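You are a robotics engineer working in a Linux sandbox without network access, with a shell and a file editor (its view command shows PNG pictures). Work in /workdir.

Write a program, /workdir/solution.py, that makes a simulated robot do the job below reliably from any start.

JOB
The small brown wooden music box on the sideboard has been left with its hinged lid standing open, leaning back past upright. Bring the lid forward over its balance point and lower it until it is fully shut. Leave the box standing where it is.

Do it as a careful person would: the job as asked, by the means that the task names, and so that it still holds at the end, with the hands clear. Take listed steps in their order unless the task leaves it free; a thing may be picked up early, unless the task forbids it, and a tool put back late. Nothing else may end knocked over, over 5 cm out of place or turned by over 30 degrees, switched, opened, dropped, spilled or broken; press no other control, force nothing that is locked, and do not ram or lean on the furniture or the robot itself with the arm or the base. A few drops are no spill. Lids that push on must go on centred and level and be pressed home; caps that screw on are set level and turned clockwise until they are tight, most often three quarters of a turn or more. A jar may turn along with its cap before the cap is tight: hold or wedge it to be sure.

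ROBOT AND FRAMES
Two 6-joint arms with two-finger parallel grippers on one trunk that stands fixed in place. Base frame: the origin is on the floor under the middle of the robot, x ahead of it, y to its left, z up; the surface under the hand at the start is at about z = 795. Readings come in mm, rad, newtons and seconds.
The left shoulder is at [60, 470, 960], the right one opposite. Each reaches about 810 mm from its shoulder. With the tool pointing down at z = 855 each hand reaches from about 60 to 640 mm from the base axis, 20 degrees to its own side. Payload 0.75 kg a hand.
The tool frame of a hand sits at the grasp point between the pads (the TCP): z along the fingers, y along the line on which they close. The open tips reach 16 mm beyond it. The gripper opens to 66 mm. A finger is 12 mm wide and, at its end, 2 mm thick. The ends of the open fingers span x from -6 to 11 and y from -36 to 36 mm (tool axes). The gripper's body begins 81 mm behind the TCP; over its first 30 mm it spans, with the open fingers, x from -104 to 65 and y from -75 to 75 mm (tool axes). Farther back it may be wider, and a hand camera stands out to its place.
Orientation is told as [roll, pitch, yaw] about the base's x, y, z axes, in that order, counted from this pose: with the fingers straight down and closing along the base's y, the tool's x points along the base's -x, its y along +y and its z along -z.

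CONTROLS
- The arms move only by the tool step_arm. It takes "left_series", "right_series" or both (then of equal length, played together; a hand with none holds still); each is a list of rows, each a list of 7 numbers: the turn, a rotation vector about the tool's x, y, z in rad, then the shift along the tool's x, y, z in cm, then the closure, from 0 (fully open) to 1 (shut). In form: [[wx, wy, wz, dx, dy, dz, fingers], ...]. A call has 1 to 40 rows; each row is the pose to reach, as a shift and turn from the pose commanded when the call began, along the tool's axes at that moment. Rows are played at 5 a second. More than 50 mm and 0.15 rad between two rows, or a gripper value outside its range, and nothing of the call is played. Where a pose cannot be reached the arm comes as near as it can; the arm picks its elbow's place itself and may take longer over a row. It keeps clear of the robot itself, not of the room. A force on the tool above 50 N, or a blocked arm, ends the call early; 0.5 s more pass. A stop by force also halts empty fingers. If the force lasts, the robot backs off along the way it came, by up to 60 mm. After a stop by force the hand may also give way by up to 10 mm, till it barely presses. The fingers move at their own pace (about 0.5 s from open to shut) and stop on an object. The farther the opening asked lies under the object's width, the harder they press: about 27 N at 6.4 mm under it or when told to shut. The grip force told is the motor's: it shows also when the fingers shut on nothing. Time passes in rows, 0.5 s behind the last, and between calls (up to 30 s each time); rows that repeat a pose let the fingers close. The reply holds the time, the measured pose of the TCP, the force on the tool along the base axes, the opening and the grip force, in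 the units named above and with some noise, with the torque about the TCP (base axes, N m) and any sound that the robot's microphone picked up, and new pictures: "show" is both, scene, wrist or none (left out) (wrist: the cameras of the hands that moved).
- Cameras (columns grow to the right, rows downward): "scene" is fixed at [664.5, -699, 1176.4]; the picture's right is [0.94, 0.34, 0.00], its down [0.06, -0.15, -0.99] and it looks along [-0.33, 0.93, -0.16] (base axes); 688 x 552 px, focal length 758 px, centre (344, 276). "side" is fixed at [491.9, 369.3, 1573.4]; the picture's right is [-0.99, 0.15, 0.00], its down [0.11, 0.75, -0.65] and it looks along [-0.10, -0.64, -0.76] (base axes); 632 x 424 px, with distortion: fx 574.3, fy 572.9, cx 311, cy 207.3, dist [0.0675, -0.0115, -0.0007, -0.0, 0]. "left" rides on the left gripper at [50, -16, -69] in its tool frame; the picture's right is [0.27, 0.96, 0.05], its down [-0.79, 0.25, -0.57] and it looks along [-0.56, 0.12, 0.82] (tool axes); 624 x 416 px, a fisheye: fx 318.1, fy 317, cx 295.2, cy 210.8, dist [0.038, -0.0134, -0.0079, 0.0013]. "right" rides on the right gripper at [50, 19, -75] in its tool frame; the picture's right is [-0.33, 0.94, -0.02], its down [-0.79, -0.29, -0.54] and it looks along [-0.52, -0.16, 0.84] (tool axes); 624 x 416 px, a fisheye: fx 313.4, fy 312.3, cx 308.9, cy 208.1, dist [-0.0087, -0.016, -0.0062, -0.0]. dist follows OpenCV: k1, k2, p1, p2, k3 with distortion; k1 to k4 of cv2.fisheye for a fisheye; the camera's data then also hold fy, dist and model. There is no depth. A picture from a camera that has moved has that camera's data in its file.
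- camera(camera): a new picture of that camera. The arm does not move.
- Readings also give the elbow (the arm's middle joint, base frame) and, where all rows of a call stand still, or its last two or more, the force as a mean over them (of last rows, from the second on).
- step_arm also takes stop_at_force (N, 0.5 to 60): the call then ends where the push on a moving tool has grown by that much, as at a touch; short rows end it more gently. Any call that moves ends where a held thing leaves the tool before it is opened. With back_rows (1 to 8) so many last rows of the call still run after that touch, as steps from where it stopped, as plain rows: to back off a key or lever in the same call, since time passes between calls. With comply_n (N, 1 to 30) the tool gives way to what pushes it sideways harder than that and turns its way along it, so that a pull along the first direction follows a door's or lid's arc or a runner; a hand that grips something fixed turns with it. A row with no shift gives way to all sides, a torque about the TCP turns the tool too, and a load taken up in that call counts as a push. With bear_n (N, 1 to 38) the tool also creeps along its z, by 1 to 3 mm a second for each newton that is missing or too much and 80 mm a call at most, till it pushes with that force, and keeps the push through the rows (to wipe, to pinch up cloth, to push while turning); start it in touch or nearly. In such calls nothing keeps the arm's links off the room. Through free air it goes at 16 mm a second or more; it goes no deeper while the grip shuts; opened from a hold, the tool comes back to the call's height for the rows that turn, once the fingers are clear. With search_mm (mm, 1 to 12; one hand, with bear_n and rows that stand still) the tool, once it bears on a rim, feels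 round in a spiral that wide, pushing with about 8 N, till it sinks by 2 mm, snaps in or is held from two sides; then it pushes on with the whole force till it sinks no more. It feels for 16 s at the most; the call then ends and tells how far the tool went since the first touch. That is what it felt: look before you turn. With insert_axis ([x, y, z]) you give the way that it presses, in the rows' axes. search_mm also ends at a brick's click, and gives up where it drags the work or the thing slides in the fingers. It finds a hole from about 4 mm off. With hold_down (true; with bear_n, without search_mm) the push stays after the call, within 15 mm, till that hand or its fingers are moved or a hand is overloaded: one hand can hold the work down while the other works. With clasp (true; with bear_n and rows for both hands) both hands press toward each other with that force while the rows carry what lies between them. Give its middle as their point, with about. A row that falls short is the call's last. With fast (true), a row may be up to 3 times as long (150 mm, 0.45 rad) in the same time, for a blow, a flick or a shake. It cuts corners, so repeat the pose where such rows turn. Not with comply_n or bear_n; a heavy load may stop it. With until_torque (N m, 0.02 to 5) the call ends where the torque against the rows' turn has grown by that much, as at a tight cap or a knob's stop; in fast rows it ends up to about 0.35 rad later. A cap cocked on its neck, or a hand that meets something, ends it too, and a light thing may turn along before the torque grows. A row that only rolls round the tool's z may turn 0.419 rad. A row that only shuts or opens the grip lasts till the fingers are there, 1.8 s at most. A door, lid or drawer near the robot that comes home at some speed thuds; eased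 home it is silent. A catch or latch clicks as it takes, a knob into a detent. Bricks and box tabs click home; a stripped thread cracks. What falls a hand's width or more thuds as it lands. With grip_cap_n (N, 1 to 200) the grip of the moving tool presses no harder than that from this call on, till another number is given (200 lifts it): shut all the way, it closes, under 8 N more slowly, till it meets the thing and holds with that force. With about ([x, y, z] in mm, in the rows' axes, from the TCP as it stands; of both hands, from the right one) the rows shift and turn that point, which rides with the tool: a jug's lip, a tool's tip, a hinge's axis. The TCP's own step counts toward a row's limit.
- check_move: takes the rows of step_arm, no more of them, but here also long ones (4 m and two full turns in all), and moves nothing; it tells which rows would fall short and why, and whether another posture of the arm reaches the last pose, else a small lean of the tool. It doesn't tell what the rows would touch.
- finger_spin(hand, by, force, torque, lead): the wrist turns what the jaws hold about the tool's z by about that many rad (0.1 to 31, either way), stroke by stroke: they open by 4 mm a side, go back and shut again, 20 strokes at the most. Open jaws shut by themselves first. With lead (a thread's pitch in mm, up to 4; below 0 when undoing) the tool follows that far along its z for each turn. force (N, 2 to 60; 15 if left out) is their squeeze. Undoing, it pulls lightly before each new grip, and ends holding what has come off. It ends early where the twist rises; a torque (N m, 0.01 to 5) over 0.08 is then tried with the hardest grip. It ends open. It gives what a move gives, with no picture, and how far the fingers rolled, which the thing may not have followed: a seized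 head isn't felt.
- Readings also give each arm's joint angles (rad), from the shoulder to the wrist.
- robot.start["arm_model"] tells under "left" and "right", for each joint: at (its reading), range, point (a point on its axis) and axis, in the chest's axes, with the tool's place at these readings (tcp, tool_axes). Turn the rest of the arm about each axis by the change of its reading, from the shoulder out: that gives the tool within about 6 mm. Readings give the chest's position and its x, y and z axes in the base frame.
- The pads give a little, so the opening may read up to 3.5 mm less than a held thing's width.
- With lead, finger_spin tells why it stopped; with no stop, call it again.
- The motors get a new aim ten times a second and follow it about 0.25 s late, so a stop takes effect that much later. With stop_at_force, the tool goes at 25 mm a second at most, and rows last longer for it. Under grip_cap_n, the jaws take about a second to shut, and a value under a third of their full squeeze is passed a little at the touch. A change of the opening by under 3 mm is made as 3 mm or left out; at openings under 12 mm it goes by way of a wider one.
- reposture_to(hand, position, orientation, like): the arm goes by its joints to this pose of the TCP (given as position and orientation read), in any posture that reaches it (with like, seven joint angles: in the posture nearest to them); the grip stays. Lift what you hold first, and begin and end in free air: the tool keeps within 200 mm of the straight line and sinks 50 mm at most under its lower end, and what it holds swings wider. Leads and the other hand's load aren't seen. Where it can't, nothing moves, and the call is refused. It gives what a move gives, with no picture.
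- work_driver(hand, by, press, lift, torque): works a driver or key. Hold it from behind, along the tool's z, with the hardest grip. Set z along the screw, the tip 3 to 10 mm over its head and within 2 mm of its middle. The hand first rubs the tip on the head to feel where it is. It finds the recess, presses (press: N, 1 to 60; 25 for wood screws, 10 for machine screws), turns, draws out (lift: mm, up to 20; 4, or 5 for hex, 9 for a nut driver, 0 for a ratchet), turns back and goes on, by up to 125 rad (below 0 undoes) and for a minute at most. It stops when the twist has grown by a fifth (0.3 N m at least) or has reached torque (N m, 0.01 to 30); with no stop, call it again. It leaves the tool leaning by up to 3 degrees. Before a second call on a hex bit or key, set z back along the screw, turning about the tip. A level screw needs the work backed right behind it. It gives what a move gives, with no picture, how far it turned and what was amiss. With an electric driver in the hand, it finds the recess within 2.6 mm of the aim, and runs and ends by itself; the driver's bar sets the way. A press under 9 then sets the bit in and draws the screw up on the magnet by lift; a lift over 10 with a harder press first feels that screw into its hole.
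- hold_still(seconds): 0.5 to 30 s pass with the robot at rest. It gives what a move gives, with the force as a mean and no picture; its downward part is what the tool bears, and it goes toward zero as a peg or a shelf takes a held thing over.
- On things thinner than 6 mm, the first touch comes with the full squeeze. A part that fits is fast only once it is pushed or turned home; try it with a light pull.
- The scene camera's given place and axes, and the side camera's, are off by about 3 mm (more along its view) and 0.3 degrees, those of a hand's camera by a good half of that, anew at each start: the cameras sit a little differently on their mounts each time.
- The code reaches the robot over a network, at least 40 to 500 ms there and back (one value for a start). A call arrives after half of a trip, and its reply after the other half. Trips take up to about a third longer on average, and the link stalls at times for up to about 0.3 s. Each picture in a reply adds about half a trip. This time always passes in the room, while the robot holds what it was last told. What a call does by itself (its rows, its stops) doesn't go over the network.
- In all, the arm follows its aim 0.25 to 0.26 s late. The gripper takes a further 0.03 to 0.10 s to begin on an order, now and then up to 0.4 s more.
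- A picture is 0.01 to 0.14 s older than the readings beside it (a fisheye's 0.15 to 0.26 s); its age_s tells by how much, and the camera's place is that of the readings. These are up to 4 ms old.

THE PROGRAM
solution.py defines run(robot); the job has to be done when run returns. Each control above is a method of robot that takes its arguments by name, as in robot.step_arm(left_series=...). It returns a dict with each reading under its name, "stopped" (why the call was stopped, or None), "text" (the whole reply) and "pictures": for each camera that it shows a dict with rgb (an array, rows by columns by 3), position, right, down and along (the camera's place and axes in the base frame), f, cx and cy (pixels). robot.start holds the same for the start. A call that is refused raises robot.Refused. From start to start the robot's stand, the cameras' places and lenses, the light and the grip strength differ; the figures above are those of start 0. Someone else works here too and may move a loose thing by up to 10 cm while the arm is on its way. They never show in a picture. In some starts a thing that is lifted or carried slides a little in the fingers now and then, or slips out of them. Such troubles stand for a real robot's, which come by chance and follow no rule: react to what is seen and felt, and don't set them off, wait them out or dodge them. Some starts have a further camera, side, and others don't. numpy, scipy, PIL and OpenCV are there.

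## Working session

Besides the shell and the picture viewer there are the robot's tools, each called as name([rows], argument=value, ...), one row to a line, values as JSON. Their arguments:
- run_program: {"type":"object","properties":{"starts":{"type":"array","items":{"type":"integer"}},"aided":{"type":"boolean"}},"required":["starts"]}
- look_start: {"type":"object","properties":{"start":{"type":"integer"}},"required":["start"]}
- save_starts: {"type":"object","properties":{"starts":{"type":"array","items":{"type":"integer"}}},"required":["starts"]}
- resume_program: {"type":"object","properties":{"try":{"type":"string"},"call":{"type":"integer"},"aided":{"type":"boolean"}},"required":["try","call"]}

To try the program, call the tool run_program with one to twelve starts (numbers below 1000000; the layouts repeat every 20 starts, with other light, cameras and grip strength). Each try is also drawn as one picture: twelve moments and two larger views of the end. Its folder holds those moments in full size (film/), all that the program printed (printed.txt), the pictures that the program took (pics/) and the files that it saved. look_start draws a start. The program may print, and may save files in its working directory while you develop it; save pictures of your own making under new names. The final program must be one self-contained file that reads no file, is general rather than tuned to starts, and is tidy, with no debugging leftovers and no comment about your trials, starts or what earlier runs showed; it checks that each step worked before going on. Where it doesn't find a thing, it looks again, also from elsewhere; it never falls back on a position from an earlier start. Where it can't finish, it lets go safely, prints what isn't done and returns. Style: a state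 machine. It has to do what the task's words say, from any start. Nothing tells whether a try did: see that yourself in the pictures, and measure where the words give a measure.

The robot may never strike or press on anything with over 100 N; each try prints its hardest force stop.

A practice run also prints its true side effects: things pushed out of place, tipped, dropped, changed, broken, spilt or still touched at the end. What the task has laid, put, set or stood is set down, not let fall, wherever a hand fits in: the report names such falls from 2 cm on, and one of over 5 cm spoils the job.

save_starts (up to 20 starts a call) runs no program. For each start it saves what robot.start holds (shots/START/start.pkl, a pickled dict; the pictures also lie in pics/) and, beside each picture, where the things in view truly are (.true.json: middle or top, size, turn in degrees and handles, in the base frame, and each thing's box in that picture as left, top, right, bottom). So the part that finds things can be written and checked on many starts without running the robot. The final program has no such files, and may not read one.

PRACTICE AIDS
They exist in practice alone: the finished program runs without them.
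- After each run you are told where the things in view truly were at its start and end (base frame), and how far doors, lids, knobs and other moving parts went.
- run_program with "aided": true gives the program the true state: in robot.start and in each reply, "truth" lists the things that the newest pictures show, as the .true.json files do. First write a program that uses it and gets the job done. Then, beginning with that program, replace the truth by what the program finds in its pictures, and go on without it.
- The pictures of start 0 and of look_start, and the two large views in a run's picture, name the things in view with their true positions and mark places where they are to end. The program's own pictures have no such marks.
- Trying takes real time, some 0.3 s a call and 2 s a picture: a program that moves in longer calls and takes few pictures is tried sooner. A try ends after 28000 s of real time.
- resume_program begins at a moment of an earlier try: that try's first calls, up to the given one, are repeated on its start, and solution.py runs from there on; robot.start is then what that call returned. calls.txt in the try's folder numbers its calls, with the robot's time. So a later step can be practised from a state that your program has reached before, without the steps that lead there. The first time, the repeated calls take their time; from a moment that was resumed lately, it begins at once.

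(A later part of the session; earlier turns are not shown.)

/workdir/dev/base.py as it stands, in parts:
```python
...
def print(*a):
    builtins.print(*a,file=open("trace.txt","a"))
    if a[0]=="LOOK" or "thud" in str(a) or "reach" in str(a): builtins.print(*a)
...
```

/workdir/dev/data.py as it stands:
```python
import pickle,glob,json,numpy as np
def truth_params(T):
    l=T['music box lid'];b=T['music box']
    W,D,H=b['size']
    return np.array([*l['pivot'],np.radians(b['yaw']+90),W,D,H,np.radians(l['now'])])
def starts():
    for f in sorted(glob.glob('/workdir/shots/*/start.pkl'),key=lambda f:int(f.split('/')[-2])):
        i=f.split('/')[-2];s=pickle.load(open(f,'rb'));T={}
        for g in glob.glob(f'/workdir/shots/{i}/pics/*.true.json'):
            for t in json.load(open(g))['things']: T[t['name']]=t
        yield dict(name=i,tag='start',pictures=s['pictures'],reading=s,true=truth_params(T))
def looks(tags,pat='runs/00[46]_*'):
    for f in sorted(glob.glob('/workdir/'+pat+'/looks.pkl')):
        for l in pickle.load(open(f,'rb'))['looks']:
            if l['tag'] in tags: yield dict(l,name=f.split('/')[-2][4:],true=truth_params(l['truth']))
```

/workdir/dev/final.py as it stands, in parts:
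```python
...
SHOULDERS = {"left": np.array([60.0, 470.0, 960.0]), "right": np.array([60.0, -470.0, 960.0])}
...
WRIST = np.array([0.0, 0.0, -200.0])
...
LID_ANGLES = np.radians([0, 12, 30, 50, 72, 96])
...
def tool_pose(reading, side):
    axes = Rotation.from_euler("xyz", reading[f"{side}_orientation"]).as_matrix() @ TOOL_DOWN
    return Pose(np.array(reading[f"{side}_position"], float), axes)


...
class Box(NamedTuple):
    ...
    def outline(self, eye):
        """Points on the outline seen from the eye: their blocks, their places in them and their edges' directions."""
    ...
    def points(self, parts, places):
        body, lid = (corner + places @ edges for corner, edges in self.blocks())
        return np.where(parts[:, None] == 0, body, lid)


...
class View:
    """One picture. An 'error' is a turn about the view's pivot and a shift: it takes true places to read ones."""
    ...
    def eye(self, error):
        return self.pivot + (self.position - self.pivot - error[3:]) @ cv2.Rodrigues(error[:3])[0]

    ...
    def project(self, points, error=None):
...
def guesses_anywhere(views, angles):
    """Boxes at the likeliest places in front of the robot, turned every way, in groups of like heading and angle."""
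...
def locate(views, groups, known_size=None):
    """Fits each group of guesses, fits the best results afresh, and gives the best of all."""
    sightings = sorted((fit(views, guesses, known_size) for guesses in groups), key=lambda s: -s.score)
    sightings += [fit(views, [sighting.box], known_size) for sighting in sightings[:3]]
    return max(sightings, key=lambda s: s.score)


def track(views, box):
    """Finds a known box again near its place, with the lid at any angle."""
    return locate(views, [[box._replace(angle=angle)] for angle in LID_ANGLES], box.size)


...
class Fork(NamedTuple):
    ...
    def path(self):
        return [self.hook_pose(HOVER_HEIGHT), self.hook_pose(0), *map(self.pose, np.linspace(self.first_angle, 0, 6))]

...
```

run_program(starts=[201,202,204,205,206,208,209,211,212,214,216,218], aided=true)

```text
start 201: the program ran to its end; ended at 116 s after 62 calls; force stops 0; side effects: none; picture: runs/010_start201/film.png
truly, at the start (base frame, mm): music box lid middle [539.0, 40.0, 846.0], turned to 100.0 degrees (shut 0.0, open 100.0); music box crank middle [469.0, -32.0, 751.0], turned to 0.0 degrees (shut 0.0, open 360.0); framed print middle [523.0, 405.0, 821.0], turned -47.0 degrees; music box drum middle [500.0, 54.0, 772.0], turned to 0.0 degrees (shut 0.0, open 360.0); music box middle [485.0, 60.0, 762.0], turned -110.0 degrees; east sideboard drawer middle [449.0, 4.0, 618.0], slid to 0.0 (shut 0.0, open 270.0)
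truly, at the end (base frame, mm): music box lid middle [481.0, 62.0, 804.0], turned to -0.0 degrees (shut 0.0, open 100.0); framed print middle [523.0, 405.0, 821.0], turned -47.0 degrees; music box crank middle [470.0, -32.0, 751.0], turned to -0.0 degrees (shut 0.0, open 360.0); music box drum middle [501.0, 55.0, 772.0], turned to -0.0 degrees (shut 0.0, open 360.0); music box middle [485.0, 60.0, 762.0], turned -110.0 degrees
truly, parts that move: music box lid turns from 0 (shut) to 100 (open) degrees: 100 at the start, -0 to 100 on the way, -0 at the end; music box crank turns from 0 (shut) to 360 (open) degrees: 0 at the start, 0 to 0 on the way, -0 at the end; music box drum turns from 0 (shut) to 360 (open) degrees: 0 at the start, 0 to 0 on the way, -0 at the end; east sideboard drawer slides from 0 (shut) to 270 (open) mm: 0 at the start, 0 to 0 on the way, 0 at the end
The box is at [498.  59. 793.], its lid at 100 degrees.
right lean 35.0 cams 3
ease ['heard: thud']
Done: the lid is shut, and the box is seen within 11 mm of where it stood.

start 202: the program ran to its end; ended at 124 s after 64 calls; force stops 0; side effects: none; picture: runs/010_start202/film.png
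truly, at the start (base frame, mm): music box lid middle [485.0, -51.0, 944.0], turned to 100.0 degrees (shut 0.0, open 100.0); music box drum middle [461.0, -12.0, 862.0], turned to 0.0 degrees (shut 0.0, open 360.0); music box crank middle [372.0, -67.0, 838.0], turned to -0.0 degrees (shut 0.0, open 360.0); music box middle [451.0, 3.0, 850.0], turned -148.0 degrees; framed print middle [581.0, 358.0, 917.0], turned -114.0 degrees; juice bottle middle [671.0, 139.0, 941.0], turned 30.0 degrees; east sideboard drawer middle [421.0, -43.0, 692.0], slid to 0.0 (shut 0.0, open 299.0)
truly, at the end (base frame, mm): music box lid middle [449.0, 7.0, 897.0], turned to -0.0 degrees (shut 0.0, open 100.0); music box drum middle [461.0, -12.0, 862.0], turned to 0.0 degrees (shut 0.0, open 360.0); music box middle [451.0, 3.0, 850.0], turned -148.0 degrees; music box crank middle [372.0, -67.0, 838.0], turned to 0.0 degrees (shut 0.0, open 360.0); juice bottle middle [671.0, 139.0, 941.0], turned 30.0 degrees; east sideboard drawer middle [421.0, -43.0, 692.0], slid to 0.0 (shut 0.0, open 299.0); framed print middle [581.0, 358.0, 917.0], turned -114.0 degrees
truly, parts that move: music box lid turns from 0 (shut) to 100 (open) degrees: 100 at the start, -0 to 100 on the way, -0 at the end; music box drum turns from 0 (shut) to 360 (open) degrees: 0 at the start, 0 to 0 on the way, 0 at the end; music box crank turns from 0 (shut) to 360 (open) degrees: -0 at the start, -0 to -0 on the way, 0 at the end; east sideboard drawer slides from 0 (shut) to 299 (open) mm: 0 at the start, 0 to 0 on the way, 0 at the end
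The box is at [462. -11. 896.], its lid at 100 degrees.
right lean 20.0 cams 3
verify ['right hand out of reach, approached as far as the arm can: row 4 (row 4: the arm is stretched; short by 13.0 mm and 0.0 rad)']
VERIFY: the right arm stopped short: out of reach
back_off ['right hand out of reach, approached as far as the arm can: row 2 (row 2: the arm is stretched; short by 9.0 mm and 0.0 rad)']
BACK_OFF: the right arm stopped short: out of reach
back_off ['right hand out of reach, approached as far as the arm can: row 2 (row 2: the arm is stretched; short by 9.0 mm and 0.0 rad)']
BACK_OFF: the right arm stopped short: out of reach
back_off ['right hand out of reach, approached as far as the arm can: row 1 (row 1: the arm is stretched; short by 5.0 mm and 0.0 rad)']
BACK_OFF: the right arm stopped short: out of reach
back_off ['right hand out of reach, approached as far as the arm can: row 2 (row 2: the arm is stretched; short by 9.0 mm and 0.0 rad)']
BACK_OFF: the right arm stopped short: out of reach
back_off ['right hand out of reach, approached as far as the arm can: row 1 (row 1: the arm is stretched; short by 6.0 mm and 0.0 rad)']
BACK_OFF: the right arm stopped short: out of reach
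give_up ['right hand out of reach, approached as far as the arm can: row 2 (row 2: the arm is stretched; short by 9.0 mm and 0.0 rad)']
Not done: the lid of the music box is not known to be shut.

start 204: the program ran to its end; ended at 327 s after 152 calls; force stops 0; side effects: none; picture: runs/010_start204/film.png
truly, at the start (base frame, mm): music box lid middle [491.0, -43.0, 847.0], turned to 93.0 degrees (shut 0.0, open 100.0); music box crank middle [419.0, -105.0, 753.0], turned to -0.0 degrees (shut 0.0, open 360.0); music box drum middle [461.0, -27.0, 773.0], turned to 0.0 degrees (shut 0.0, open 360.0); lid middle [614.0, -309.0, 821.0], turned 110.0 degrees; music box middle [447.0, -19.0, 763.0], turned -118.0 degrees; blueberry jam jar middle [614.0, -309.0, 775.0], turned 110.0 degrees; framed print middle [538.0, 297.0, 822.0], turned -50.0 degrees; east sideboard drawer middle [413.0, -72.0, 620.0], slid to 0.0 (shut 0.0, open 268.0)
truly, at the end (base frame, mm): music box lid middle [444.0, -17.0, 805.0], turned to -0.0 degrees (shut 0.0, open 100.0); music box crank middle [419.0, -105.0, 753.0], turned to -0.0 degrees (shut 0.0, open 360.0); framed print middle [538.0, 297.0, 822.0], turned -50.0 degrees; music box middle [447.0, -19.0, 763.0], turned -118.0 degrees; lid middle [614.0, -309.0, 821.0], turned 110.0 degrees
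truly, parts that move: music box lid turns from 0 (shut) to 100 (open) degrees: 93 at the start, -0 to 93 on the way, -0 at the end; music box crank turns from 0 (shut) to 360 (open) degrees: -0 at the start, -0 to -0 on the way, -0 at the end; music box drum turns from 0 (shut) to 360 (open) degrees: 0 at the start, -0.6 to 0 on the way, -0.6 at the end; east sideboard drawer slides from 0 (shut) to 268 (open) mm: 0 at the start, 0 to 0 on the way, 0 at the end
The box is at [460. -26. 793.], its lid at 93 degrees.
right lean 10.0 cams 3
VERIFY: the box is not plain to see
The box is at [460. -26. 800.], its lid at 0 degrees.
right lean 10.0 cams 3
VERIFY: the box is not plain to see
The box is at [460. -29. 798.], its lid at 0 degrees.
right lean 10.0 cams 3
Done: the lid is shut, and the box is seen within 5 mm of where it stood.

start 205: the program ran to its end; ended at 122 s after 61 calls; force stops 0; side effects: none; picture: runs/010_start205/film.png
truly, at the start (base frame, mm): music box lid middle [510.0, 60.0, 836.0], turned to 100.0 degrees (shut 0.0, open 100.0); framed print middle [510.0, 349.0, 814.0], turned -79.0 degrees; music box drum middle [480.0, 36.0, 765.0], turned to 0.0 degrees (shut 0.0, open 360.0); music box middle [467.0, 26.0, 755.0], turned -52.0 degrees; music box crank middle [534.0, -33.0, 745.0], turned to 0.0 degrees (shut 0.0, open 360.0); preserve jar lid middle [646.0, -262.0, 806.0], turned 78.0 degrees; east sideboard drawer middle [438.0, -28.0, 615.0], slid to 0.0 (shut 0.0, open 266.0); preserve jar middle [646.0, -262.0, 765.0], turned 78.0 degrees
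truly, at the end (base frame, mm): music box lid middle [464.0, 24.0, 796.0], turned to -0.0 degrees (shut 0.0, open 100.0); framed print middle [510.0, 349.0, 814.0], turned -79.0 degrees; music box middle [467.0, 26.0, 755.0], turned -52.0 degrees; music box crank middle [534.0, -33.0, 745.0], turned to -0.0 degrees (shut 0.0, open 360.0); preserve jar lid middle [646.0, -262.0, 806.0], turned 78.0 degrees
truly, parts that move: music box lid turns from 0 (shut) to 100 (open) degrees: 100 at the start, -0 to 100 on the way, -0 at the end; music box drum turns from 0 (shut) to 360 (open) degrees: 0 at the start, 0 to 0 on the way, 0 at the end; music box crank turns from 0 (shut) to 360 (open) degrees: 0 at the start, 0 to 0 on the way, -0 at the end; east sideboard drawer slides from 0 (shut) to 266 (open) mm: 0 at the start, 0 to 0 on the way, 0 at the end; east gable window catch turns from 0 (shut) to 90 (open) degrees: -0 at the start, -0 to -0 on the way, -0 at the end
The box is at [476.  34. 792.], its lid at 98 degrees.
left lean 10.0 cams 3
Done: the lid is shut, and the box is seen within 1 mm of where it stood.

start 206: the program ran to its end; ended at 98 s after 62 calls; force stops 0; side effects: none; picture: runs/010_start206/film.png
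truly, at the start (base frame, mm): music box lid middle [543.0, -40.0, 908.0], turned to 100.0 degrees (shut 0.0, open 100.0); music box crank middle [444.0, -86.0, 807.0], turned to 0.0 degrees (shut 0.0, open 360.0); music box drum middle [510.0, -11.0, 829.0], turned to 0.0 degrees (shut 0.0, open 360.0); music box middle [497.0, 1.0, 819.0], turned -131.0 degrees; framed print middle [571.0, 357.0, 884.0], turned -137.0 degrees; preserve jar lid middle [655.0, -158.0, 896.0], turned 48.0 degrees; preserve jar lid middle [674.0, 162.0, 896.0], turned 142.0 degrees; preserve jar middle [655.0, -158.0, 841.0], turned 48.0 degrees; preserve jar middle [674.0, 162.0, 841.0], turned 142.0 degrees; east sideboard drawer middle [454.0, -41.0, 668.0], slid to 0.0 (shut 0.0, open 288.0)
truly, at the end (base frame, mm): music box lid middle [494.0, 4.0, 862.0], turned to -0.0 degrees (shut 0.0, open 100.0); music box crank middle [444.0, -86.0, 807.0], turned to 0.0 degrees (shut 0.0, open 360.0); framed print middle [571.0, 357.0, 884.0], turned -137.0 degrees; music box drum middle [510.0, -11.0, 829.0], turned to 0.0 degrees (shut 0.0, open 360.0); preserve jar lid middle [655.0, -158.0, 896.0], turned 48.0 degrees; music box middle [497.0, 1.0, 819.0], turned -131.0 degrees; preserve jar lid middle [674.0, 162.0, 896.0], turned 142.0 degrees; preserve jar middle [655.0, -158.0, 841.0], turned 48.0 degrees; preserve jar middle [674.0, 162.0, 841.0], turned 142.0 degrees
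truly, parts that move: music box lid turns from 0 (shut) to 100 (open) degrees: 100 at the start, -0 to 100 on the way, -0 at the end; music box crank turns from 0 (shut) to 360 (open) degrees: 0 at the start, 0 to 0 on the way, 0 at the end; music box drum turns from 0 (shut) to 360 (open) degrees: 0 at the start, 0 to 0 on the way, 0 at the end; east sideboard drawer slides from 0 (shut) to 288 (open) mm: 0 at the start, 0 to 0 on the way, 0 at the end
The box is at [502.  -5. 852.], its lid at 100 degrees.
right lean 25.0 cams 3
ease ['heard: thud']
Done: the lid is shut, and the box is seen within 3 mm of where it stood.

start 208: the program ran to its end; ended at 121 s after 66 calls; force stops 0; side effects: none; picture: runs/010_start208/film.png
truly, at the start (base frame, mm): music box lid middle [540.0, 91.0, 905.0], turned to 100.0 degrees (shut 0.0, open 100.0); music box drum middle [511.0, 59.0, 825.0], turned to 0.0 degrees (shut 0.0, open 360.0); music box middle [499.0, 47.0, 814.0], turned -43.0 degrees; framed print middle [550.0, 439.0, 877.0], turned -123.0 degrees; music box crank middle [582.0, -7.0, 802.0], turned to 0.0 degrees (shut 0.0, open 360.0); preserve jar lid middle [678.0, 158.0, 889.0], turned 92.0 degrees; preserve jar lid middle [665.0, -153.0, 889.0], turned 2.0 degrees
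truly, at the end (base frame, mm): music box lid middle [496.0, 42.0, 860.0], turned to -0.0 degrees (shut 0.0, open 100.0); music box drum middle [511.0, 59.0, 825.0], turned to -0.0 degrees (shut 0.0, open 360.0); framed print middle [550.0, 439.0, 877.0], turned -123.0 degrees; preserve jar lid middle [665.0, -153.0, 889.0], turned 2.0 degrees; music box middle [499.0, 46.0, 814.0], turned -42.0 degrees; preserve jar lid middle [678.0, 158.0, 889.0], turned 92.0 degrees; music box crank middle [583.0, -8.0, 802.0], turned to 0.0 degrees (shut 0.0, open 360.0); preserve jar middle [665.0, -153.0, 833.0], turned 2.0 degrees
truly, parts that move: music box lid turns from 0 (shut) to 100 (open) degrees: 100 at the start, -0 to 100 on the way, -0 at the end; music box drum turns from 0 (shut) to 360 (open) degrees: 0 at the start, 0 to 0 on the way, -0 at the end; music box crank turns from 0 (shut) to 360 (open) degrees: 0 at the start, 0 to 0 on the way, 0 at the end; east sideboard drawer slides from 0 (shut) to 291 (open) mm: 0 at the start, 0 to 0 on the way, 0 at the end
The box is at [508.  58. 856.], its lid at 100 degrees.
left lean 15.0 cams 3
ease ['heard: thud']
Done: the lid is shut, and the box is seen within 3 mm of where it stood.

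start 209: the program ran to its end; ended at 150 s after 66 calls; force stops 0; side effects: none; picture: runs/010_start209/film.png
truly, at the start (base frame, mm): music box lid middle [524.0, -58.0, 920.0], turned to 92.9 degrees (shut 0.0, open 100.0); music box crank middle [450.0, -131.0, 818.0], turned to -0.0 degrees (shut 0.0, open 360.0); music box drum middle [491.0, -43.0, 840.0], turned to 0.0 degrees (shut 0.0, open 360.0); framed print middle [557.0, 325.0, 894.0], turned -47.0 degrees; music box middle [475.0, -35.0, 829.0], turned -115.0 degrees; juice bottle middle [665.0, 88.0, 918.0], turned 151.0 degrees; washing-up liquid middle [650.0, -244.0, 907.0], turned -39.0 degrees; east sideboard drawer middle [432.0, -80.0, 674.0], slid to 0.0 (shut 0.0, open 292.0)
truly, at the end (base frame, mm): music box lid middle [471.0, -33.0, 874.0], turned to -0.0 degrees (shut 0.0, open 100.0); music box crank middle [449.0, -129.0, 818.0], turned to 0.0 degrees (shut 0.0, open 360.0); framed print middle [557.0, 325.0, 894.0], turned -47.0 degrees; music box middle [475.0, -34.0, 829.0], turned -115.0 degrees; washing-up liquid middle [650.0, -244.0, 907.0], turned -39.0 degrees; juice bottle middle [665.0, 88.0, 918.0], turned 151.0 degrees
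truly, parts that move: music box lid turns from 0 (shut) to 100 (open) degrees: 92.9 at the start, -0 to 92.9 on the way, -0 at the end; music box crank turns from 0 (shut) to 360 (open) degrees: -0 at the start, -0 to -0 on the way, 0 at the end; music box drum turns from 0 (shut) to 360 (open) degrees: 0 at the start, 0 to 0 on the way, -0 at the end; east sideboard drawer slides from 0 (shut) to 292 (open) mm: 0 at the start, 0 to 0 on the way, 0 at the end
The box is at [486. -37. 868.], its lid at 94 degrees.
right lean 20.0 cams 3
Done: the lid is shut, and the box is seen within 4 mm of where it stood.

start 211: the program ran to its end; ended at 128 s after 62 calls; force stops 0; side effects: none; picture: runs/010_start211/film.png
truly, at the start (base frame, mm): music box lid middle [537.0, 41.0, 942.0], turned to 92.5 degrees (shut 0.0, open 100.0); music box drum middle [505.0, 21.0, 860.0], turned to 0.0 degrees (shut 0.0, open 360.0); music box middle [490.0, 12.0, 849.0], turned -58.0 degrees; music box crank middle [557.0, -63.0, 838.0], turned to -0.0 degrees (shut 0.0, open 360.0); dye jar lid middle [643.0, -199.0, 927.0], turned -38.0 degrees; preserve jar lid middle [640.0, 217.0, 907.0], turned 151.0 degrees; east sideboard drawer middle [449.0, -34.0, 691.0], slid to 0.0 (shut 0.0, open 299.0); framed print middle [602.0, 373.0, 916.0], turned -96.0 degrees; dye jar middle [643.0, -199.0, 871.0], turned -38.0 degrees; preserve jar middle [640.0, 217.0, 860.0], turned 151.0 degrees
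truly, at the end (base frame, mm): music box lid middle [487.0, 10.0, 895.0], turned to -0.0 degrees (shut 0.0, open 100.0); dye jar lid middle [643.0, -199.0, 927.0], turned -38.0 degrees; music box drum middle [505.0, 21.0, 860.0], turned to 0.0 degrees (shut 0.0, open 360.0); music box middle [490.0, 12.0, 849.0], turned -58.0 degrees; framed print middle [602.0, 373.0, 916.0], turned -96.0 degrees; preserve jar lid middle [640.0, 217.0, 907.0], turned 151.0 degrees; music box crank middle [557.0, -63.0, 838.0], turned to -0.0 degrees (shut 0.0, open 360.0); dye jar middle [643.0, -199.0, 871.0], turned -38.0 degrees; preserve jar middle [640.0, 217.0, 860.0], turned 151.0 degrees
truly, parts that move: music box lid turns from 0 (shut) to 100 (open) degrees: 92.5 at the start, -0 to 92.5 on the way, -0 at the end; music box drum turns from 0 (shut) to 360 (open) degrees: 0 at the start, 0 to 0 on the way, 0 at the end; music box crank turns from 0 (shut) to 360 (open) degrees: -0 at the start, -0 to -0 on the way, -0 at the end; east sideboard drawer slides from 0 (shut) to 299 (open) mm: 0 at the start, 0 to 0 on the way, 0 at the end
The box is at [506.  17. 880.], its lid at 91 degrees.
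left lean 30.0 cams 3
Done: the lid is shut, and the box is seen within 4 mm of where it stood.

start 212: the program ran to its end; ended at 125 s after 63 calls; force stops 0; side effects: none; picture: runs/010_start212/film.png
truly, at the start (base frame, mm): music box lid middle [506.0, -7.0, 858.0], turned to 93.4 degrees (shut 0.0, open 100.0); music box crank middle [466.0, -97.0, 763.0], turned to -0.0 degrees (shut 0.0, open 360.0); music box drum middle [471.0, -5.0, 784.0], turned to 0.0 degrees (shut 0.0, open 360.0); music box middle [455.0, -4.0, 774.0], turned -94.0 degrees; framed print middle [552.0, 339.0, 836.0], turned -131.0 degrees; preserve jar lid middle [643.0, 195.0, 847.0], turned 61.0 degrees; preserve jar middle [643.0, 195.0, 795.0], turned 61.0 degrees; east sideboard drawer middle [416.0, -47.0, 632.0], slid to 0.0 (shut 0.0, open 272.0)
truly, at the end (base frame, mm): music box lid middle [451.0, -5.0, 815.0], turned to -0.0 degrees (shut 0.0, open 100.0); music box crank middle [465.0, -98.0, 763.0], turned to -0.0 degrees (shut 0.0, open 360.0); music box drum middle [471.0, -6.0, 784.0], turned to -0.0 degrees (shut 0.0, open 360.0); framed print middle [552.0, 339.0, 836.0], turned -131.0 degrees; music box middle [455.0, -5.0, 774.0], turned -94.0 degrees; preserve jar lid middle [643.0, 195.0, 847.0], turned 61.0 degrees; preserve jar middle [643.0, 195.0, 795.0], turned 61.0 degrees
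truly, parts that move: music box lid turns from 0 (shut) to 100 (open) degrees: 93.4 at the start, -0 to 93.4 on the way, -0 at the end; music box crank turns from 0 (shut) to 360 (open) degrees: -0 at the start, -0 to -0 on the way, -0 at the end; music box drum turns from 0 (shut) to 360 (open) degrees: 0 at the start, 0 to 0 on the way, -0 at the end; east sideboard drawer slides from 0 (shut) to 272 (open) mm: 0 at the start, 0 to 0 on the way, 0 at the end
The box is at [474.  -5. 805.], its lid at 93 degrees.
right lean 25.0 cams 3
Done: the lid is shut, and the box is seen within 4 mm of where it stood.

start 214: the program ran to its end; ended at 142 s after 65 calls; force stops 0; side effects: none; picture: runs/010_start214/film.png
truly, at the start (base frame, mm): music box lid middle [555.0, 57.0, 919.0], turned to 100.0 degrees (shut 0.0, open 100.0); music box crank middle [479.0, -25.0, 815.0], turned to 0.0 degrees (shut 0.0, open 360.0); music box drum middle [513.0, 71.0, 838.0], turned to 0.0 degrees (shut 0.0, open 360.0); music box middle [496.0, 77.0, 827.0], turned -109.0 degrees; framed print middle [581.0, 425.0, 893.0], turned -138.0 degrees; east sideboard drawer middle [472.0, 14.0, 670.0], slid to 0.0 (shut 0.0, open 297.0)
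truly, at the end (base frame, mm): music box lid middle [491.0, 79.0, 872.0], turned to -0.0 degrees (shut 0.0, open 100.0); music box crank middle [479.0, -25.0, 815.0], turned to -0.0 degrees (shut 0.0, open 360.0); music box drum middle [513.0, 71.0, 838.0], turned to -0.0 degrees (shut 0.0, open 360.0); music box middle [496.0, 77.0, 827.0], turned -109.0 degrees; framed print middle [581.0, 425.0, 893.0], turned -138.0 degrees
truly, parts that move: music box lid turns from 0 (shut) to 100 (open) degrees: 100 at the start, -0 to 100 on the way, -0 at the end; music box crank turns from 0 (shut) to 360 (open) degrees: 0 at the start, 0 to 0 on the way, -0 at the end; music box drum turns from 0 (shut) to 360 (open) degrees: 0 at the start, 0 to 0 on the way, -0 at the end; east sideboard drawer slides from 0 (shut) to 297 (open) mm: 0 at the start, 0 to 0 on the way, 0 at the end
The box is at [510.  75. 863.], its lid at 99 degrees.
right lean 50.0 cams 3
Done: the lid is shut, and the box is seen within 10 mm of where it stood.

start 216: the program ran to its end; ended at 124 s after 70 calls; force stops 0; side effects: none; picture: runs/010_start216/film.png
truly, at the start (base frame, mm): music box lid middle [540.0, 181.0, 953.0], turned to 100.0 degrees (shut 0.0, open 100.0); framed print middle [545.0, 516.0, 929.0], turned -37.0 degrees; lid middle [642.0, 348.0, 987.0], turned 46.0 degrees; music box drum middle [509.0, 147.0, 871.0], turned to 0.0 degrees (shut 0.0, open 360.0); music box middle [497.0, 134.0, 860.0], turned -42.0 degrees; coffee jar middle [642.0, 348.0, 909.0], turned 46.0 degrees; music box crank middle [586.0, 78.0, 848.0], turned to 0.0 degrees (shut 0.0, open 360.0); east sideboard drawer middle [474.0, 66.0, 701.0],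 slid to 0.0 (shut 0.0, open 303.0)
truly, at the end (base frame, mm): music box lid middle [494.0, 130.0, 905.0], turned to -0.0 degrees (shut 0.0, open 100.0); lid middle [642.0, 348.0, 987.0], turned 46.0 degrees; music box drum middle [509.0, 147.0, 871.0], turned to -0.0 degrees (shut 0.0, open 360.0); framed print middle [545.0, 516.0, 929.0], turned -37.0 degrees; music box middle [497.0, 134.0, 860.0], turned -42.0 degrees; music box crank middle [586.0, 77.0, 848.0], turned to -0.0 degrees (shut 0.0, open 360.0); coffee jar middle [642.0, 348.0, 909.0], turned 46.0 degrees
truly, parts that move: music box lid turns from 0 (shut) to 100 (open) degrees: 100 at the start, -0 to 100 on the way, -0 at the end; music box drum turns from 0 (shut) to 360 (open) degrees: 0 at the start, 0 to 0 on the way, -0 at the end; music box crank turns from 0 (shut) to 360 (open) degrees: 0 at the start, 0 to 0 on the way, -0 at the end; east sideboard drawer slides from 0 (shut) to 303 (open) mm: 0 at the start, 0 to 0 on the way, 0 at the end
The box is at [505. 144. 894.], its lid at 100 degrees.
left lean 10.0 cams 3
verify ['right hand out of reach, approached as far as the arm can: row 1 (row 1: the arm is stretched; short by 12.0 mm and 0.035 rad)']
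VERIFY: the right arm stopped short: out of reach
survey ['right hand out of reach, approached as far as the arm can: row 1 (row 1: the arm is stretched; short by 9.0 mm and 0.035 rad)']
SURVEY: the right arm stopped short: out of reach
survey ['right hand out of reach, approached as far as the arm can: row 1 (row 1: the arm is stretched; short by 8.0 mm and 0.035 rad)']
SURVEY: the right arm stopped short: out of reach
survey ['right hand out of reach, approached as far as the arm can: row 1 (row 1: the arm is stretched; short by 9.0 mm and 0.017 rad)']
SURVEY: the right arm stopped short: out of reach
survey ['right hand out of reach, approached as far as the arm can: row 1 (row 1: the arm is stretched; short by 5.0 mm and 0.017 rad)']
SURVEY: the right arm stopped short: out of reach
survey ['right hand out of reach, approached as far as the arm can: row 1 (row 1: the arm is stretched; short by 5.0 mm and 0.017 rad)']
SURVEY: the right arm stopped short: out of reach
give_up ['right hand out of reach, approached as far as the arm can: row 1 (row 1: the arm is stretched; short by 6.0 mm and 0.017 rad)']
Not done: the lid of the music box is not known to be shut.

start 218: the program ran to its end; ended at 138 s after 62 calls; force stops 0; side effects: none; picture: runs/010_start218/film.png
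truly, at the start (base frame, mm): music box lid middle [509.0, 168.0, 934.0], turned to 92.2 degrees (shut 0.0, open 100.0); music box drum middle [487.0, 138.0, 851.0], turned to 0.0 degrees (shut 0.0, open 360.0); music box middle [476.0, 123.0, 840.0], turned -36.0 degrees; music box crank middle [569.0, 78.0, 828.0], turned to -0.0 degrees (shut 0.0, open 360.0); east sideboard drawer middle [462.0, 63.0, 684.0], slid to 0.0 (shut 0.0, open 294.0); preserve jar lid middle [692.0, 10.0, 917.0], turned 121.0 degrees; yarn cone middle [618.0, 318.0, 881.0], turned 176.0 degrees
truly, at the end (base frame, mm): music box lid middle [473.0, 119.0, 886.0], turned to -0.0 degrees (shut 0.0, open 100.0); music box drum middle [487.0, 138.0, 851.0], turned to -0.0 degrees (shut 0.0, open 360.0); music box middle [476.0, 123.0, 840.0], turned -36.0 degrees; framed print middle [546.0, 487.0, 905.0], turned -142.0 degrees; music box crank middle [569.0, 78.0, 828.0], turned to 0.0 degrees (shut 0.0, open 360.0); preserve jar lid middle [692.0, 10.0, 917.0], turned 121.0 degrees
truly, parts that move: music box lid turns from 0 (shut) to 100 (open) degrees: 92.2 at the start, -0 to 92.2 on the way, -0 at the end; music box drum turns from 0 (shut) to 360 (open) degrees: 0 at the start, 0 to 0 on the way, -0 at the end; music box crank turns from 0 (shut) to 360 (open) degrees: -0 at the start, -0 to -0 on the way, 0 at the end; east sideboard drawer slides from 0 (shut) to 294 (open) mm: 0 at the start, 0 to 0 on the way, 0 at the end
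The box is at [478. 137. 889.], its lid at 92 degrees.
left lean 10.0 cams 3
Done: the lid is shut, and the box is seen within 8 mm of where it stood.
```

```bash
cd /workdir && for s in 202 216; do echo == $s; grep -v "^tip\|^lower\|^ease\|^hook" runs/010_start$s/trace.txt | cut -c1-110; done; python3 - <<'EOF'
import pickle,sys,glob,numpy as np
sys.path.insert(0,'dev')
from final import *
np.set_printoptions(suppress=True,precision=2,linewidth=200)
for f in sorted(glob.glob('runs/010_*/pics.pkl')):
    d=pickle.load(open(f,'rb'))
    o=[]
    for st,r,rd in d['pics']:
        if 'scene' in r['pictures'] and st in('survey','hover'):
            for s in rd:
                p=tool_pose(rd[s],s);w=p.position+p.axes@WRIST-SHOULDERS[s]
                o.append(f"{st[:2]}{s[0]} {np.linalg.norm(w):.0f} el {rd[s][s+'_joint angles'][3]:.2f}")
    print(f[9:17],o[:4])
print(d['pics'][0][1]['taken'],d['pics'][0][1]['text'])
EOF
```

```text
== 202
aim [462. -14. 889.]
survey l t 4.5 p [ 314.6  167.6 1167.4] err [ 2.5 -1.9 -9.8] F [-1.5, -1.4, -7.7] lid 100.0 [451.0, 3.0, 850.0
survey r t 9.5 p [ 302.6 -191.6 1171. ] err [-3.3  1.1 -6.8] F [-7.1, -9.3, -9.4] lid 100.0 [451.0, 3.0, 850.0
box [479.49 -39.36 895.68  -1.01 138.25  96.71  78.81   1.75] {'scene': np.float64(0.7419913984253024), 'right
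check ['right_series'] every row is in reach
hover r t 14.4 p [ 449.4  -79.2 1029.9] err [-0.6 -1.  -8.7] F [-12.6, -15.7, -7.8] lid 100.0 [451.0, 3.0, 850
verify r t 117.1 p [387.   26.2 947.3] err [ -0.4  -2.6 -11.2] F [-12.1, -21.9, -4.2] lid -0.0 [451.0, 3.0, 85
verify r t 118.4 p [ 387.6   27.9 1034.1] err [  0.2  -0.9 -24.5] F [-3.0, -8.0, -0.4] lid -0.0 [451.0, 3.0, 8
back_off r t 119.4 p [ 386.1   26.1 1034.3] err [  1.2   2.3 -39.5] F [-1.1, -2.3, -1.4] lid -0.0 [451.0, 3.0,
back_off r t 120.4 p [ 384.9   24.3 1033.7] err [  1.5   2.4 -40.3] F [0.6, 0.1, -3.3] lid -0.0 [451.0, 3.0, 8
back_off r t 121.2 p [ 383.6   23.7 1033.4] err [  1.4   3.5 -40. ] F [0.6, 1.0, -4.2] lid -0.0 [451.0, 3.0, 8
back_off r t 122.1 p [ 382.7   21.6 1033.5] err [  1.8   2.  -39.6] F [1.8, 2.5, -7.5] lid -0.0 [451.0, 3.0, 8
back_off r t 122.9 p [ 382.3   20.5 1036.2] err [  2.3   3.  -37. ] F [1.4, 3.2, -7.1] lid -0.0 [451.0, 3.0, 8
give_up r t 123.9 p [ 380.6   17.8 1042.4] err [  1.1   1.6 -33.5] F [1.2, 3.2, -6.0] lid -0.0 [451.0, 3.0, 85
== 216
aim [498. 188. 884.]
survey l t 4.1 p [ 302.4  315.1 1169.1] err [ 1.6 -1.2 -1.4] F [9.6, -5.9, 10.4] lid 100.0 [497.0, 134.0, 860.
survey r t 7.0 p [ 351.4  -34.3 1172.6] err [-0.9 -1.6 -2.5] F [-7.9, -9.7, -10.2] lid 100.0 [497.0, 134.0, 86
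box [528.26 169.81 894.16   0.83 140.23  98.34  75.67   1.75] {'scene': np.float64(0.5646494665108867), 'right
check ['left_series'] every row is in reach
hover l t 12.5 p [ 507.7  212.4 1041.2] err [-0.   0.6  1.6] F [-18.3, 10.9, -9.1] lid 100.0 [497.0, 134.0, 86
verify l t 107.0 p [425.2 122.3 943.8] err [-0.9  1.5 -8.3] F [-8.4, 7.7, -6.6] lid -0.0 [497.0, 134.0, 860.0]
verify l t 108.6 p [ 426.5  120.8 1040.1] err [  0.4  -0.  -16.3] F [-2.2, 2.4, -8.4] lid -0.0 [497.0, 134.0, 
verify l t 111.4 p [ 320.   280.7 1177.1] err [ 3.8 -3.6 -3.3] F [11.0, -7.6, 8.7] lid -0.0 [497.0, 134.0, 860
verify r t 112.2 p [ 358.6  -43.6 1183. ] err [-8.8  4.1  1.4] F [-5.3, -6.5, -4.2] lid -0.0 [497.0, 134.0, 86
survey l t 113.2 p [ 319.4  281.1 1177. ] err [ 3.2 -3.2 -3.4] F [10.2, -6.0, 9.8] lid -0.0 [497.0, 134.0, 860
survey r t 114.0 p [ 359.2  -44.4 1183.3] err [-8.2  3.3  1.7] F [-5.7, -6.2, -2.7] lid -0.0 [497.0, 134.0, 86
survey l t 115.0 p [ 319.4  281.1 1177. ] err [ 3.2 -3.2 -3.4] F [10.9, -6.0, 10.7] lid -0.0 [497.0, 134.0, 86
survey r t 116.0 p [ 362.3  -42.9 1175. ] err [-5.1  4.8 -6.6] F [-3.3, -3.4, -3.6] lid -0.0 [497.0, 134.0, 86
survey l t 117.0 p [ 319.4  281.1 1177. ] err [ 3.2 -3.2 -3.4] F [10.7, -6.7, 11.1] lid -0.0 [497.0, 134.0, 86
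survey r t 117.8 p [ 361.3  -44.5 1178.5] err [-6.1  3.2 -3.1] F [1.0, 2.0, 1.6] lid -0.0 [497.0, 134.0, 860.0
survey l t 118.8 p [ 319.4  281.1 1177. ] err [ 3.2 -3.2 -3.4] F [10.9, -6.5, 10.4] lid -0.0 [497.0, 134.0, 86
survey r t 119.9 p [ 362.   -46.8 1179.4] err [-5.4  0.9 -2.2] F [-1.1, 1.3, 0.8] lid -0.0 [497.0, 134.0, 860.
survey l t 120.9 p [ 319.4  281.1 1177. ] err [ 3.2 -3.2 -3.4] F [10.9, -6.7, 10.1] lid -0.0 [497.0, 134.0, 86
survey r t 121.9 p [ 362.4  -46.5 1177.2] err [-5.   1.2 -4.4] F [-5.2, -5.1, -4.9] lid -0.0 [497.0, 134.0, 86
give_up l t 122.9 p [ 319.4  281.1 1177. ] err [ 3.2 -3.2 -3.4] F [10.5, -6.9, 9.6] lid -0.0 [497.0, 134.0, 86
give_up r t 123.7 p [ 362.1  -47.3 1179.2] err [-5.3  0.4 -2.4] F [-2.1, -1.9, -1.5] lid -0.0 [497.0, 134.0, 8
start201 ['sul 436 el 1.73', 'sur 492 el 1.45', 'hol 436 el 1.73', 'hor 568 el 0.91']
start202 ['sul 523 el 1.25', 'sur 503 el 1.38', 'hol 523 el 1.25', 'hor 557 el 1.01']
start204 ['sul 463 el 1.60', 'sur 437 el 1.73', 'hol 463 el 1.60', 'hor 557 el 1.00']
start205 ['sul 431 el 1.76', 'sur 477 el 1.53', 'hol 560 el 0.98', 'hor 477 el 1.53']
start206 ['sul 538 el 1.15', 'sur 579 el 0.79', 'sul 505 el 1.37', 'sur 490 el 1.46']
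start208 ['sul 455 el 1.64', 'sur 581 el 0.77', 'sul 498 el 1.41', 'sur 534 el 1.18']
start209 ['sul 528 el 1.22', 'sur 466 el 1.58', 'hol 528 el 1.22', 'hor 566 el 0.93']
start211 ['sul 518 el 1.29', 'sur 550 el 1.06', 'hol 553 el 1.04', 'hor 550 el 1.06']
start212 ['sul 459 el 1.62', 'sur 447 el 1.68', 'hol 459 el 1.62', 'hor 565 el 0.93']
start214 ['sul 485 el 1.48', 'sur 555 el 1.02', 'hol 485 el 1.48', 'hor 566 el 0.92']
start216 ['sul 457 el 1.63', 'sur 600 el 0.47', 'hol 553 el 1.04', 'hor 600 el 0.47']
start218 ['sul 474 el 1.54', 'sur 587 el 0.70', 'hol 531 el 1.20', 'hor 587 el 0.70']
 taken
```

```bash
cd /workdir && cat > dev/tver.py <<'EOF'
import pickle,sys,glob,numpy as np
sys.path.insert(0,'dev')
from final import *
from data import truth_params
np.set_printoptions(suppress=True,precision=1,linewidth=200)
def groups(f):
    d=pickle.load(open(f,'rb'));out=[]
    for st,r,rd in d['pics']:
        (n,p),=r['pictures'].items()
        if not out or n in out[-1][1]: out.append((st,{},{}))
        out[-1][1][n]=(p,rd.get(n));out[-1][2].update({t['name']:t for t in r.get('truth') or []})
    return out
def draw(views,s,S=330):
    out=[]
    for v in views:
        e=s.errors[v.name];pa,pl,_=s.box.outline(v.eye(e));px=v.project(s.box.points(pa,pl),e)
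        c=(px.min(0)+px.max(0))/2;r=np.ptp(px,axis=0).max()/2+15;k=S/2/r
        M=np.array([[k,0,S/2-k*c[0]],[0,k,S/2-k*c[1]]])
        for src in (v.rgb*(.6+.4*v.free[...,None])+(1-v.free[...,None])*[0,0,60],np.dstack([v.wood*255]*3)):
            im=cv2.warpAffine(src.clip(0,255).astype(np.uint8),M,(S,S))
            for p in (px-c)*k+S/2: cv2.circle(im,tuple(int(round(a)) for a in p),1,(0,255,0),-1)
            out.append(im)
    return np.hstack(out)
if __name__=='__main__':
    ims=[]
    for f in sorted(glob.glob(sys.argv[1])):
        for st,P,T in groups(f):
            if st not in('survey','verify'): continue
            views=[View(n,*p) for n,p in P.items()]
            if st=='survey':
                if T['music box lid']['now']<80: continue
                s0=s=locate(views,guesses_anywhere(views,LID_ANGLES[-1:]))
            else: s=track(views,s0.box); ims.append((sorted(s.agreement.values())[-2],draw(views,s,260)))
            d=np.array(s.box)-truth_params(T);d[[3,7]]=(np.degrees(d[[3,7]])+180)%360-180
            print(f[9:17],st,d,' '.join('%s %.2f'%(k[:2],a) for k,a in s.agreement.items()))
    ims.sort(key=lambda a:a[0])
    cv2.imwrite('/tmp/ver.png',np.vstack([i[1] for i in ims[:6]])[...,::-1])
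EOF
OMP_NUM_THREADS=1 python3 dev/tver.py 'runs/010_*/pics.pkl'
```

```text
start201 survey [-0.4  4.  -7.3 -0.  -1.3  1.   0.3  0.1] sc 0.65 ri 0.72 le 0.80
start201 verify [ 3.9 -5.1 -3.  -0.2 -3.   0.5  0.3 -0.2] sc 0.57 ri 0.74 le 0.70
start202 survey [ 2.5 -0.4  3.7 -0.  -2.8 -0.3 -1.2  0.2] sc 0.74 ri 0.81 le 0.90
start204 survey [ 0.5 -1.1 -8.1 -0.8 -1.4 -0.  -4.1 -0.3] sc 0.50 ri 0.77 le 0.93
start204 verify [ 2.1 -4.1 -4.3 -0.5 -1.8 -0.7 -4.2  0.8] sc 0.43 ri 0.43 le 0.55
start204 verify [  3.3 -12.  -12.1  -0.6  -3.5  -1.   -4.6   0. ] sc 0.44 ri 0.33 le 0.47
start204 verify [ 4.4 -1.5 -6.4 -0.5 -2.6 -1.1 -4.4  0.4] sc 0.45 ri 0.31 le 0.52
start205 survey [-1.2  0.   0.4 -0.5 -2.3 -0.6 -4.5 -1.8] sc 0.66 ri 0.95 le 0.85
start205 verify [-1.  -0.2  1.8  0.5 -2.  -1.  -3.7  1.4] sc 0.67 ri 0.99 le 0.98
start206 survey [-3.5  2.   0.4  0.2 -2.2 -1.3 -2.3 -0.8] sc 0.76 ri 0.38 le 0.71
start206 survey [-5.6  3.9 -5.4 -0.1 -1.4  0.7 -2.  -0.4] sc 0.77 ri 0.84 le 0.80
start206 verify [-4.3  2.8  2.5  0.  -2.3 -0.1 -2.3  0.9] sc 0.74 ri 0.86 le 0.76
start208 survey [  3.8 -13.9  10.8   1.3 -10.3  -0.9  -9.3  -0.5] sc 0.62 ri 0.54 le 0.56
start208 survey [-0.6  0.2  1.3 -0.2 -1.2 -0.3 -1.4 -0.3] sc 0.64 ri 0.91 le 0.81
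start208 verify [ 0.6 -0.4  7.  -0.2 -2.5 -1.1 -1.6  0.2] sc 0.62 ri 0.82 le 0.94
start209 survey [-2.8  5.  -0.8 -0.3 -2.8 -1.1 -0.1  0.7] sc 0.72 ri 0.68 le 0.85
start209 verify [ 0.6  2.7  5.  -0.7 -2.5 -1.2  0.1  0.3] sc 0.69 ri 0.82 le 0.83
start211 survey [  2.8  -2.5 -10.   -0.3   1.2   1.7  -2.3  -1.1] sc 0.63 ri 0.90 le 0.74
start211 verify [ 1.  -6.1 -4.6 -0.6  0.9  1.7 -1.3  1. ] sc 0.65 ri 0.67 le 0.47
start212 survey [ 5.4 -0.1 -4.7  0.5 -0.1  0.6  0.5 -0.4] sc 0.82 ri 0.85 le 0.93
start212 verify [ 7.6 -1.5 -2.9  0.4 -0.4  0.7  0.4  0. ] sc 0.84 ri 0.91 le 0.99
start214 survey [-0.   3.3 -4.   0.3 -1.   0.7  3.  -0.7] sc 0.63 ri 0.78 le 0.82
start214 verify [ 4.1 -5.3  1.8 -0.5 -3.9  0.4  2.5 -0.1] sc 0.57 ri 0.87 le 0.83
start216 survey [-1.7 -1.2 -6.8 -0.2 -0.8  0.3 -2.3  0. ] sc 0.56 ri 0.84 le 0.87
start218 survey [ -8.9  -0.1   8.3   1.9  -8.9  -6.3 -10.3   0.3] sc 0.47 ri 0.81 le 0.65
start218 verify [ -3.   -5.7   8.1   0.3  -8.   -6.5 -10.4   0.5] sc 0.53 ri 0.45 le 0.48
```

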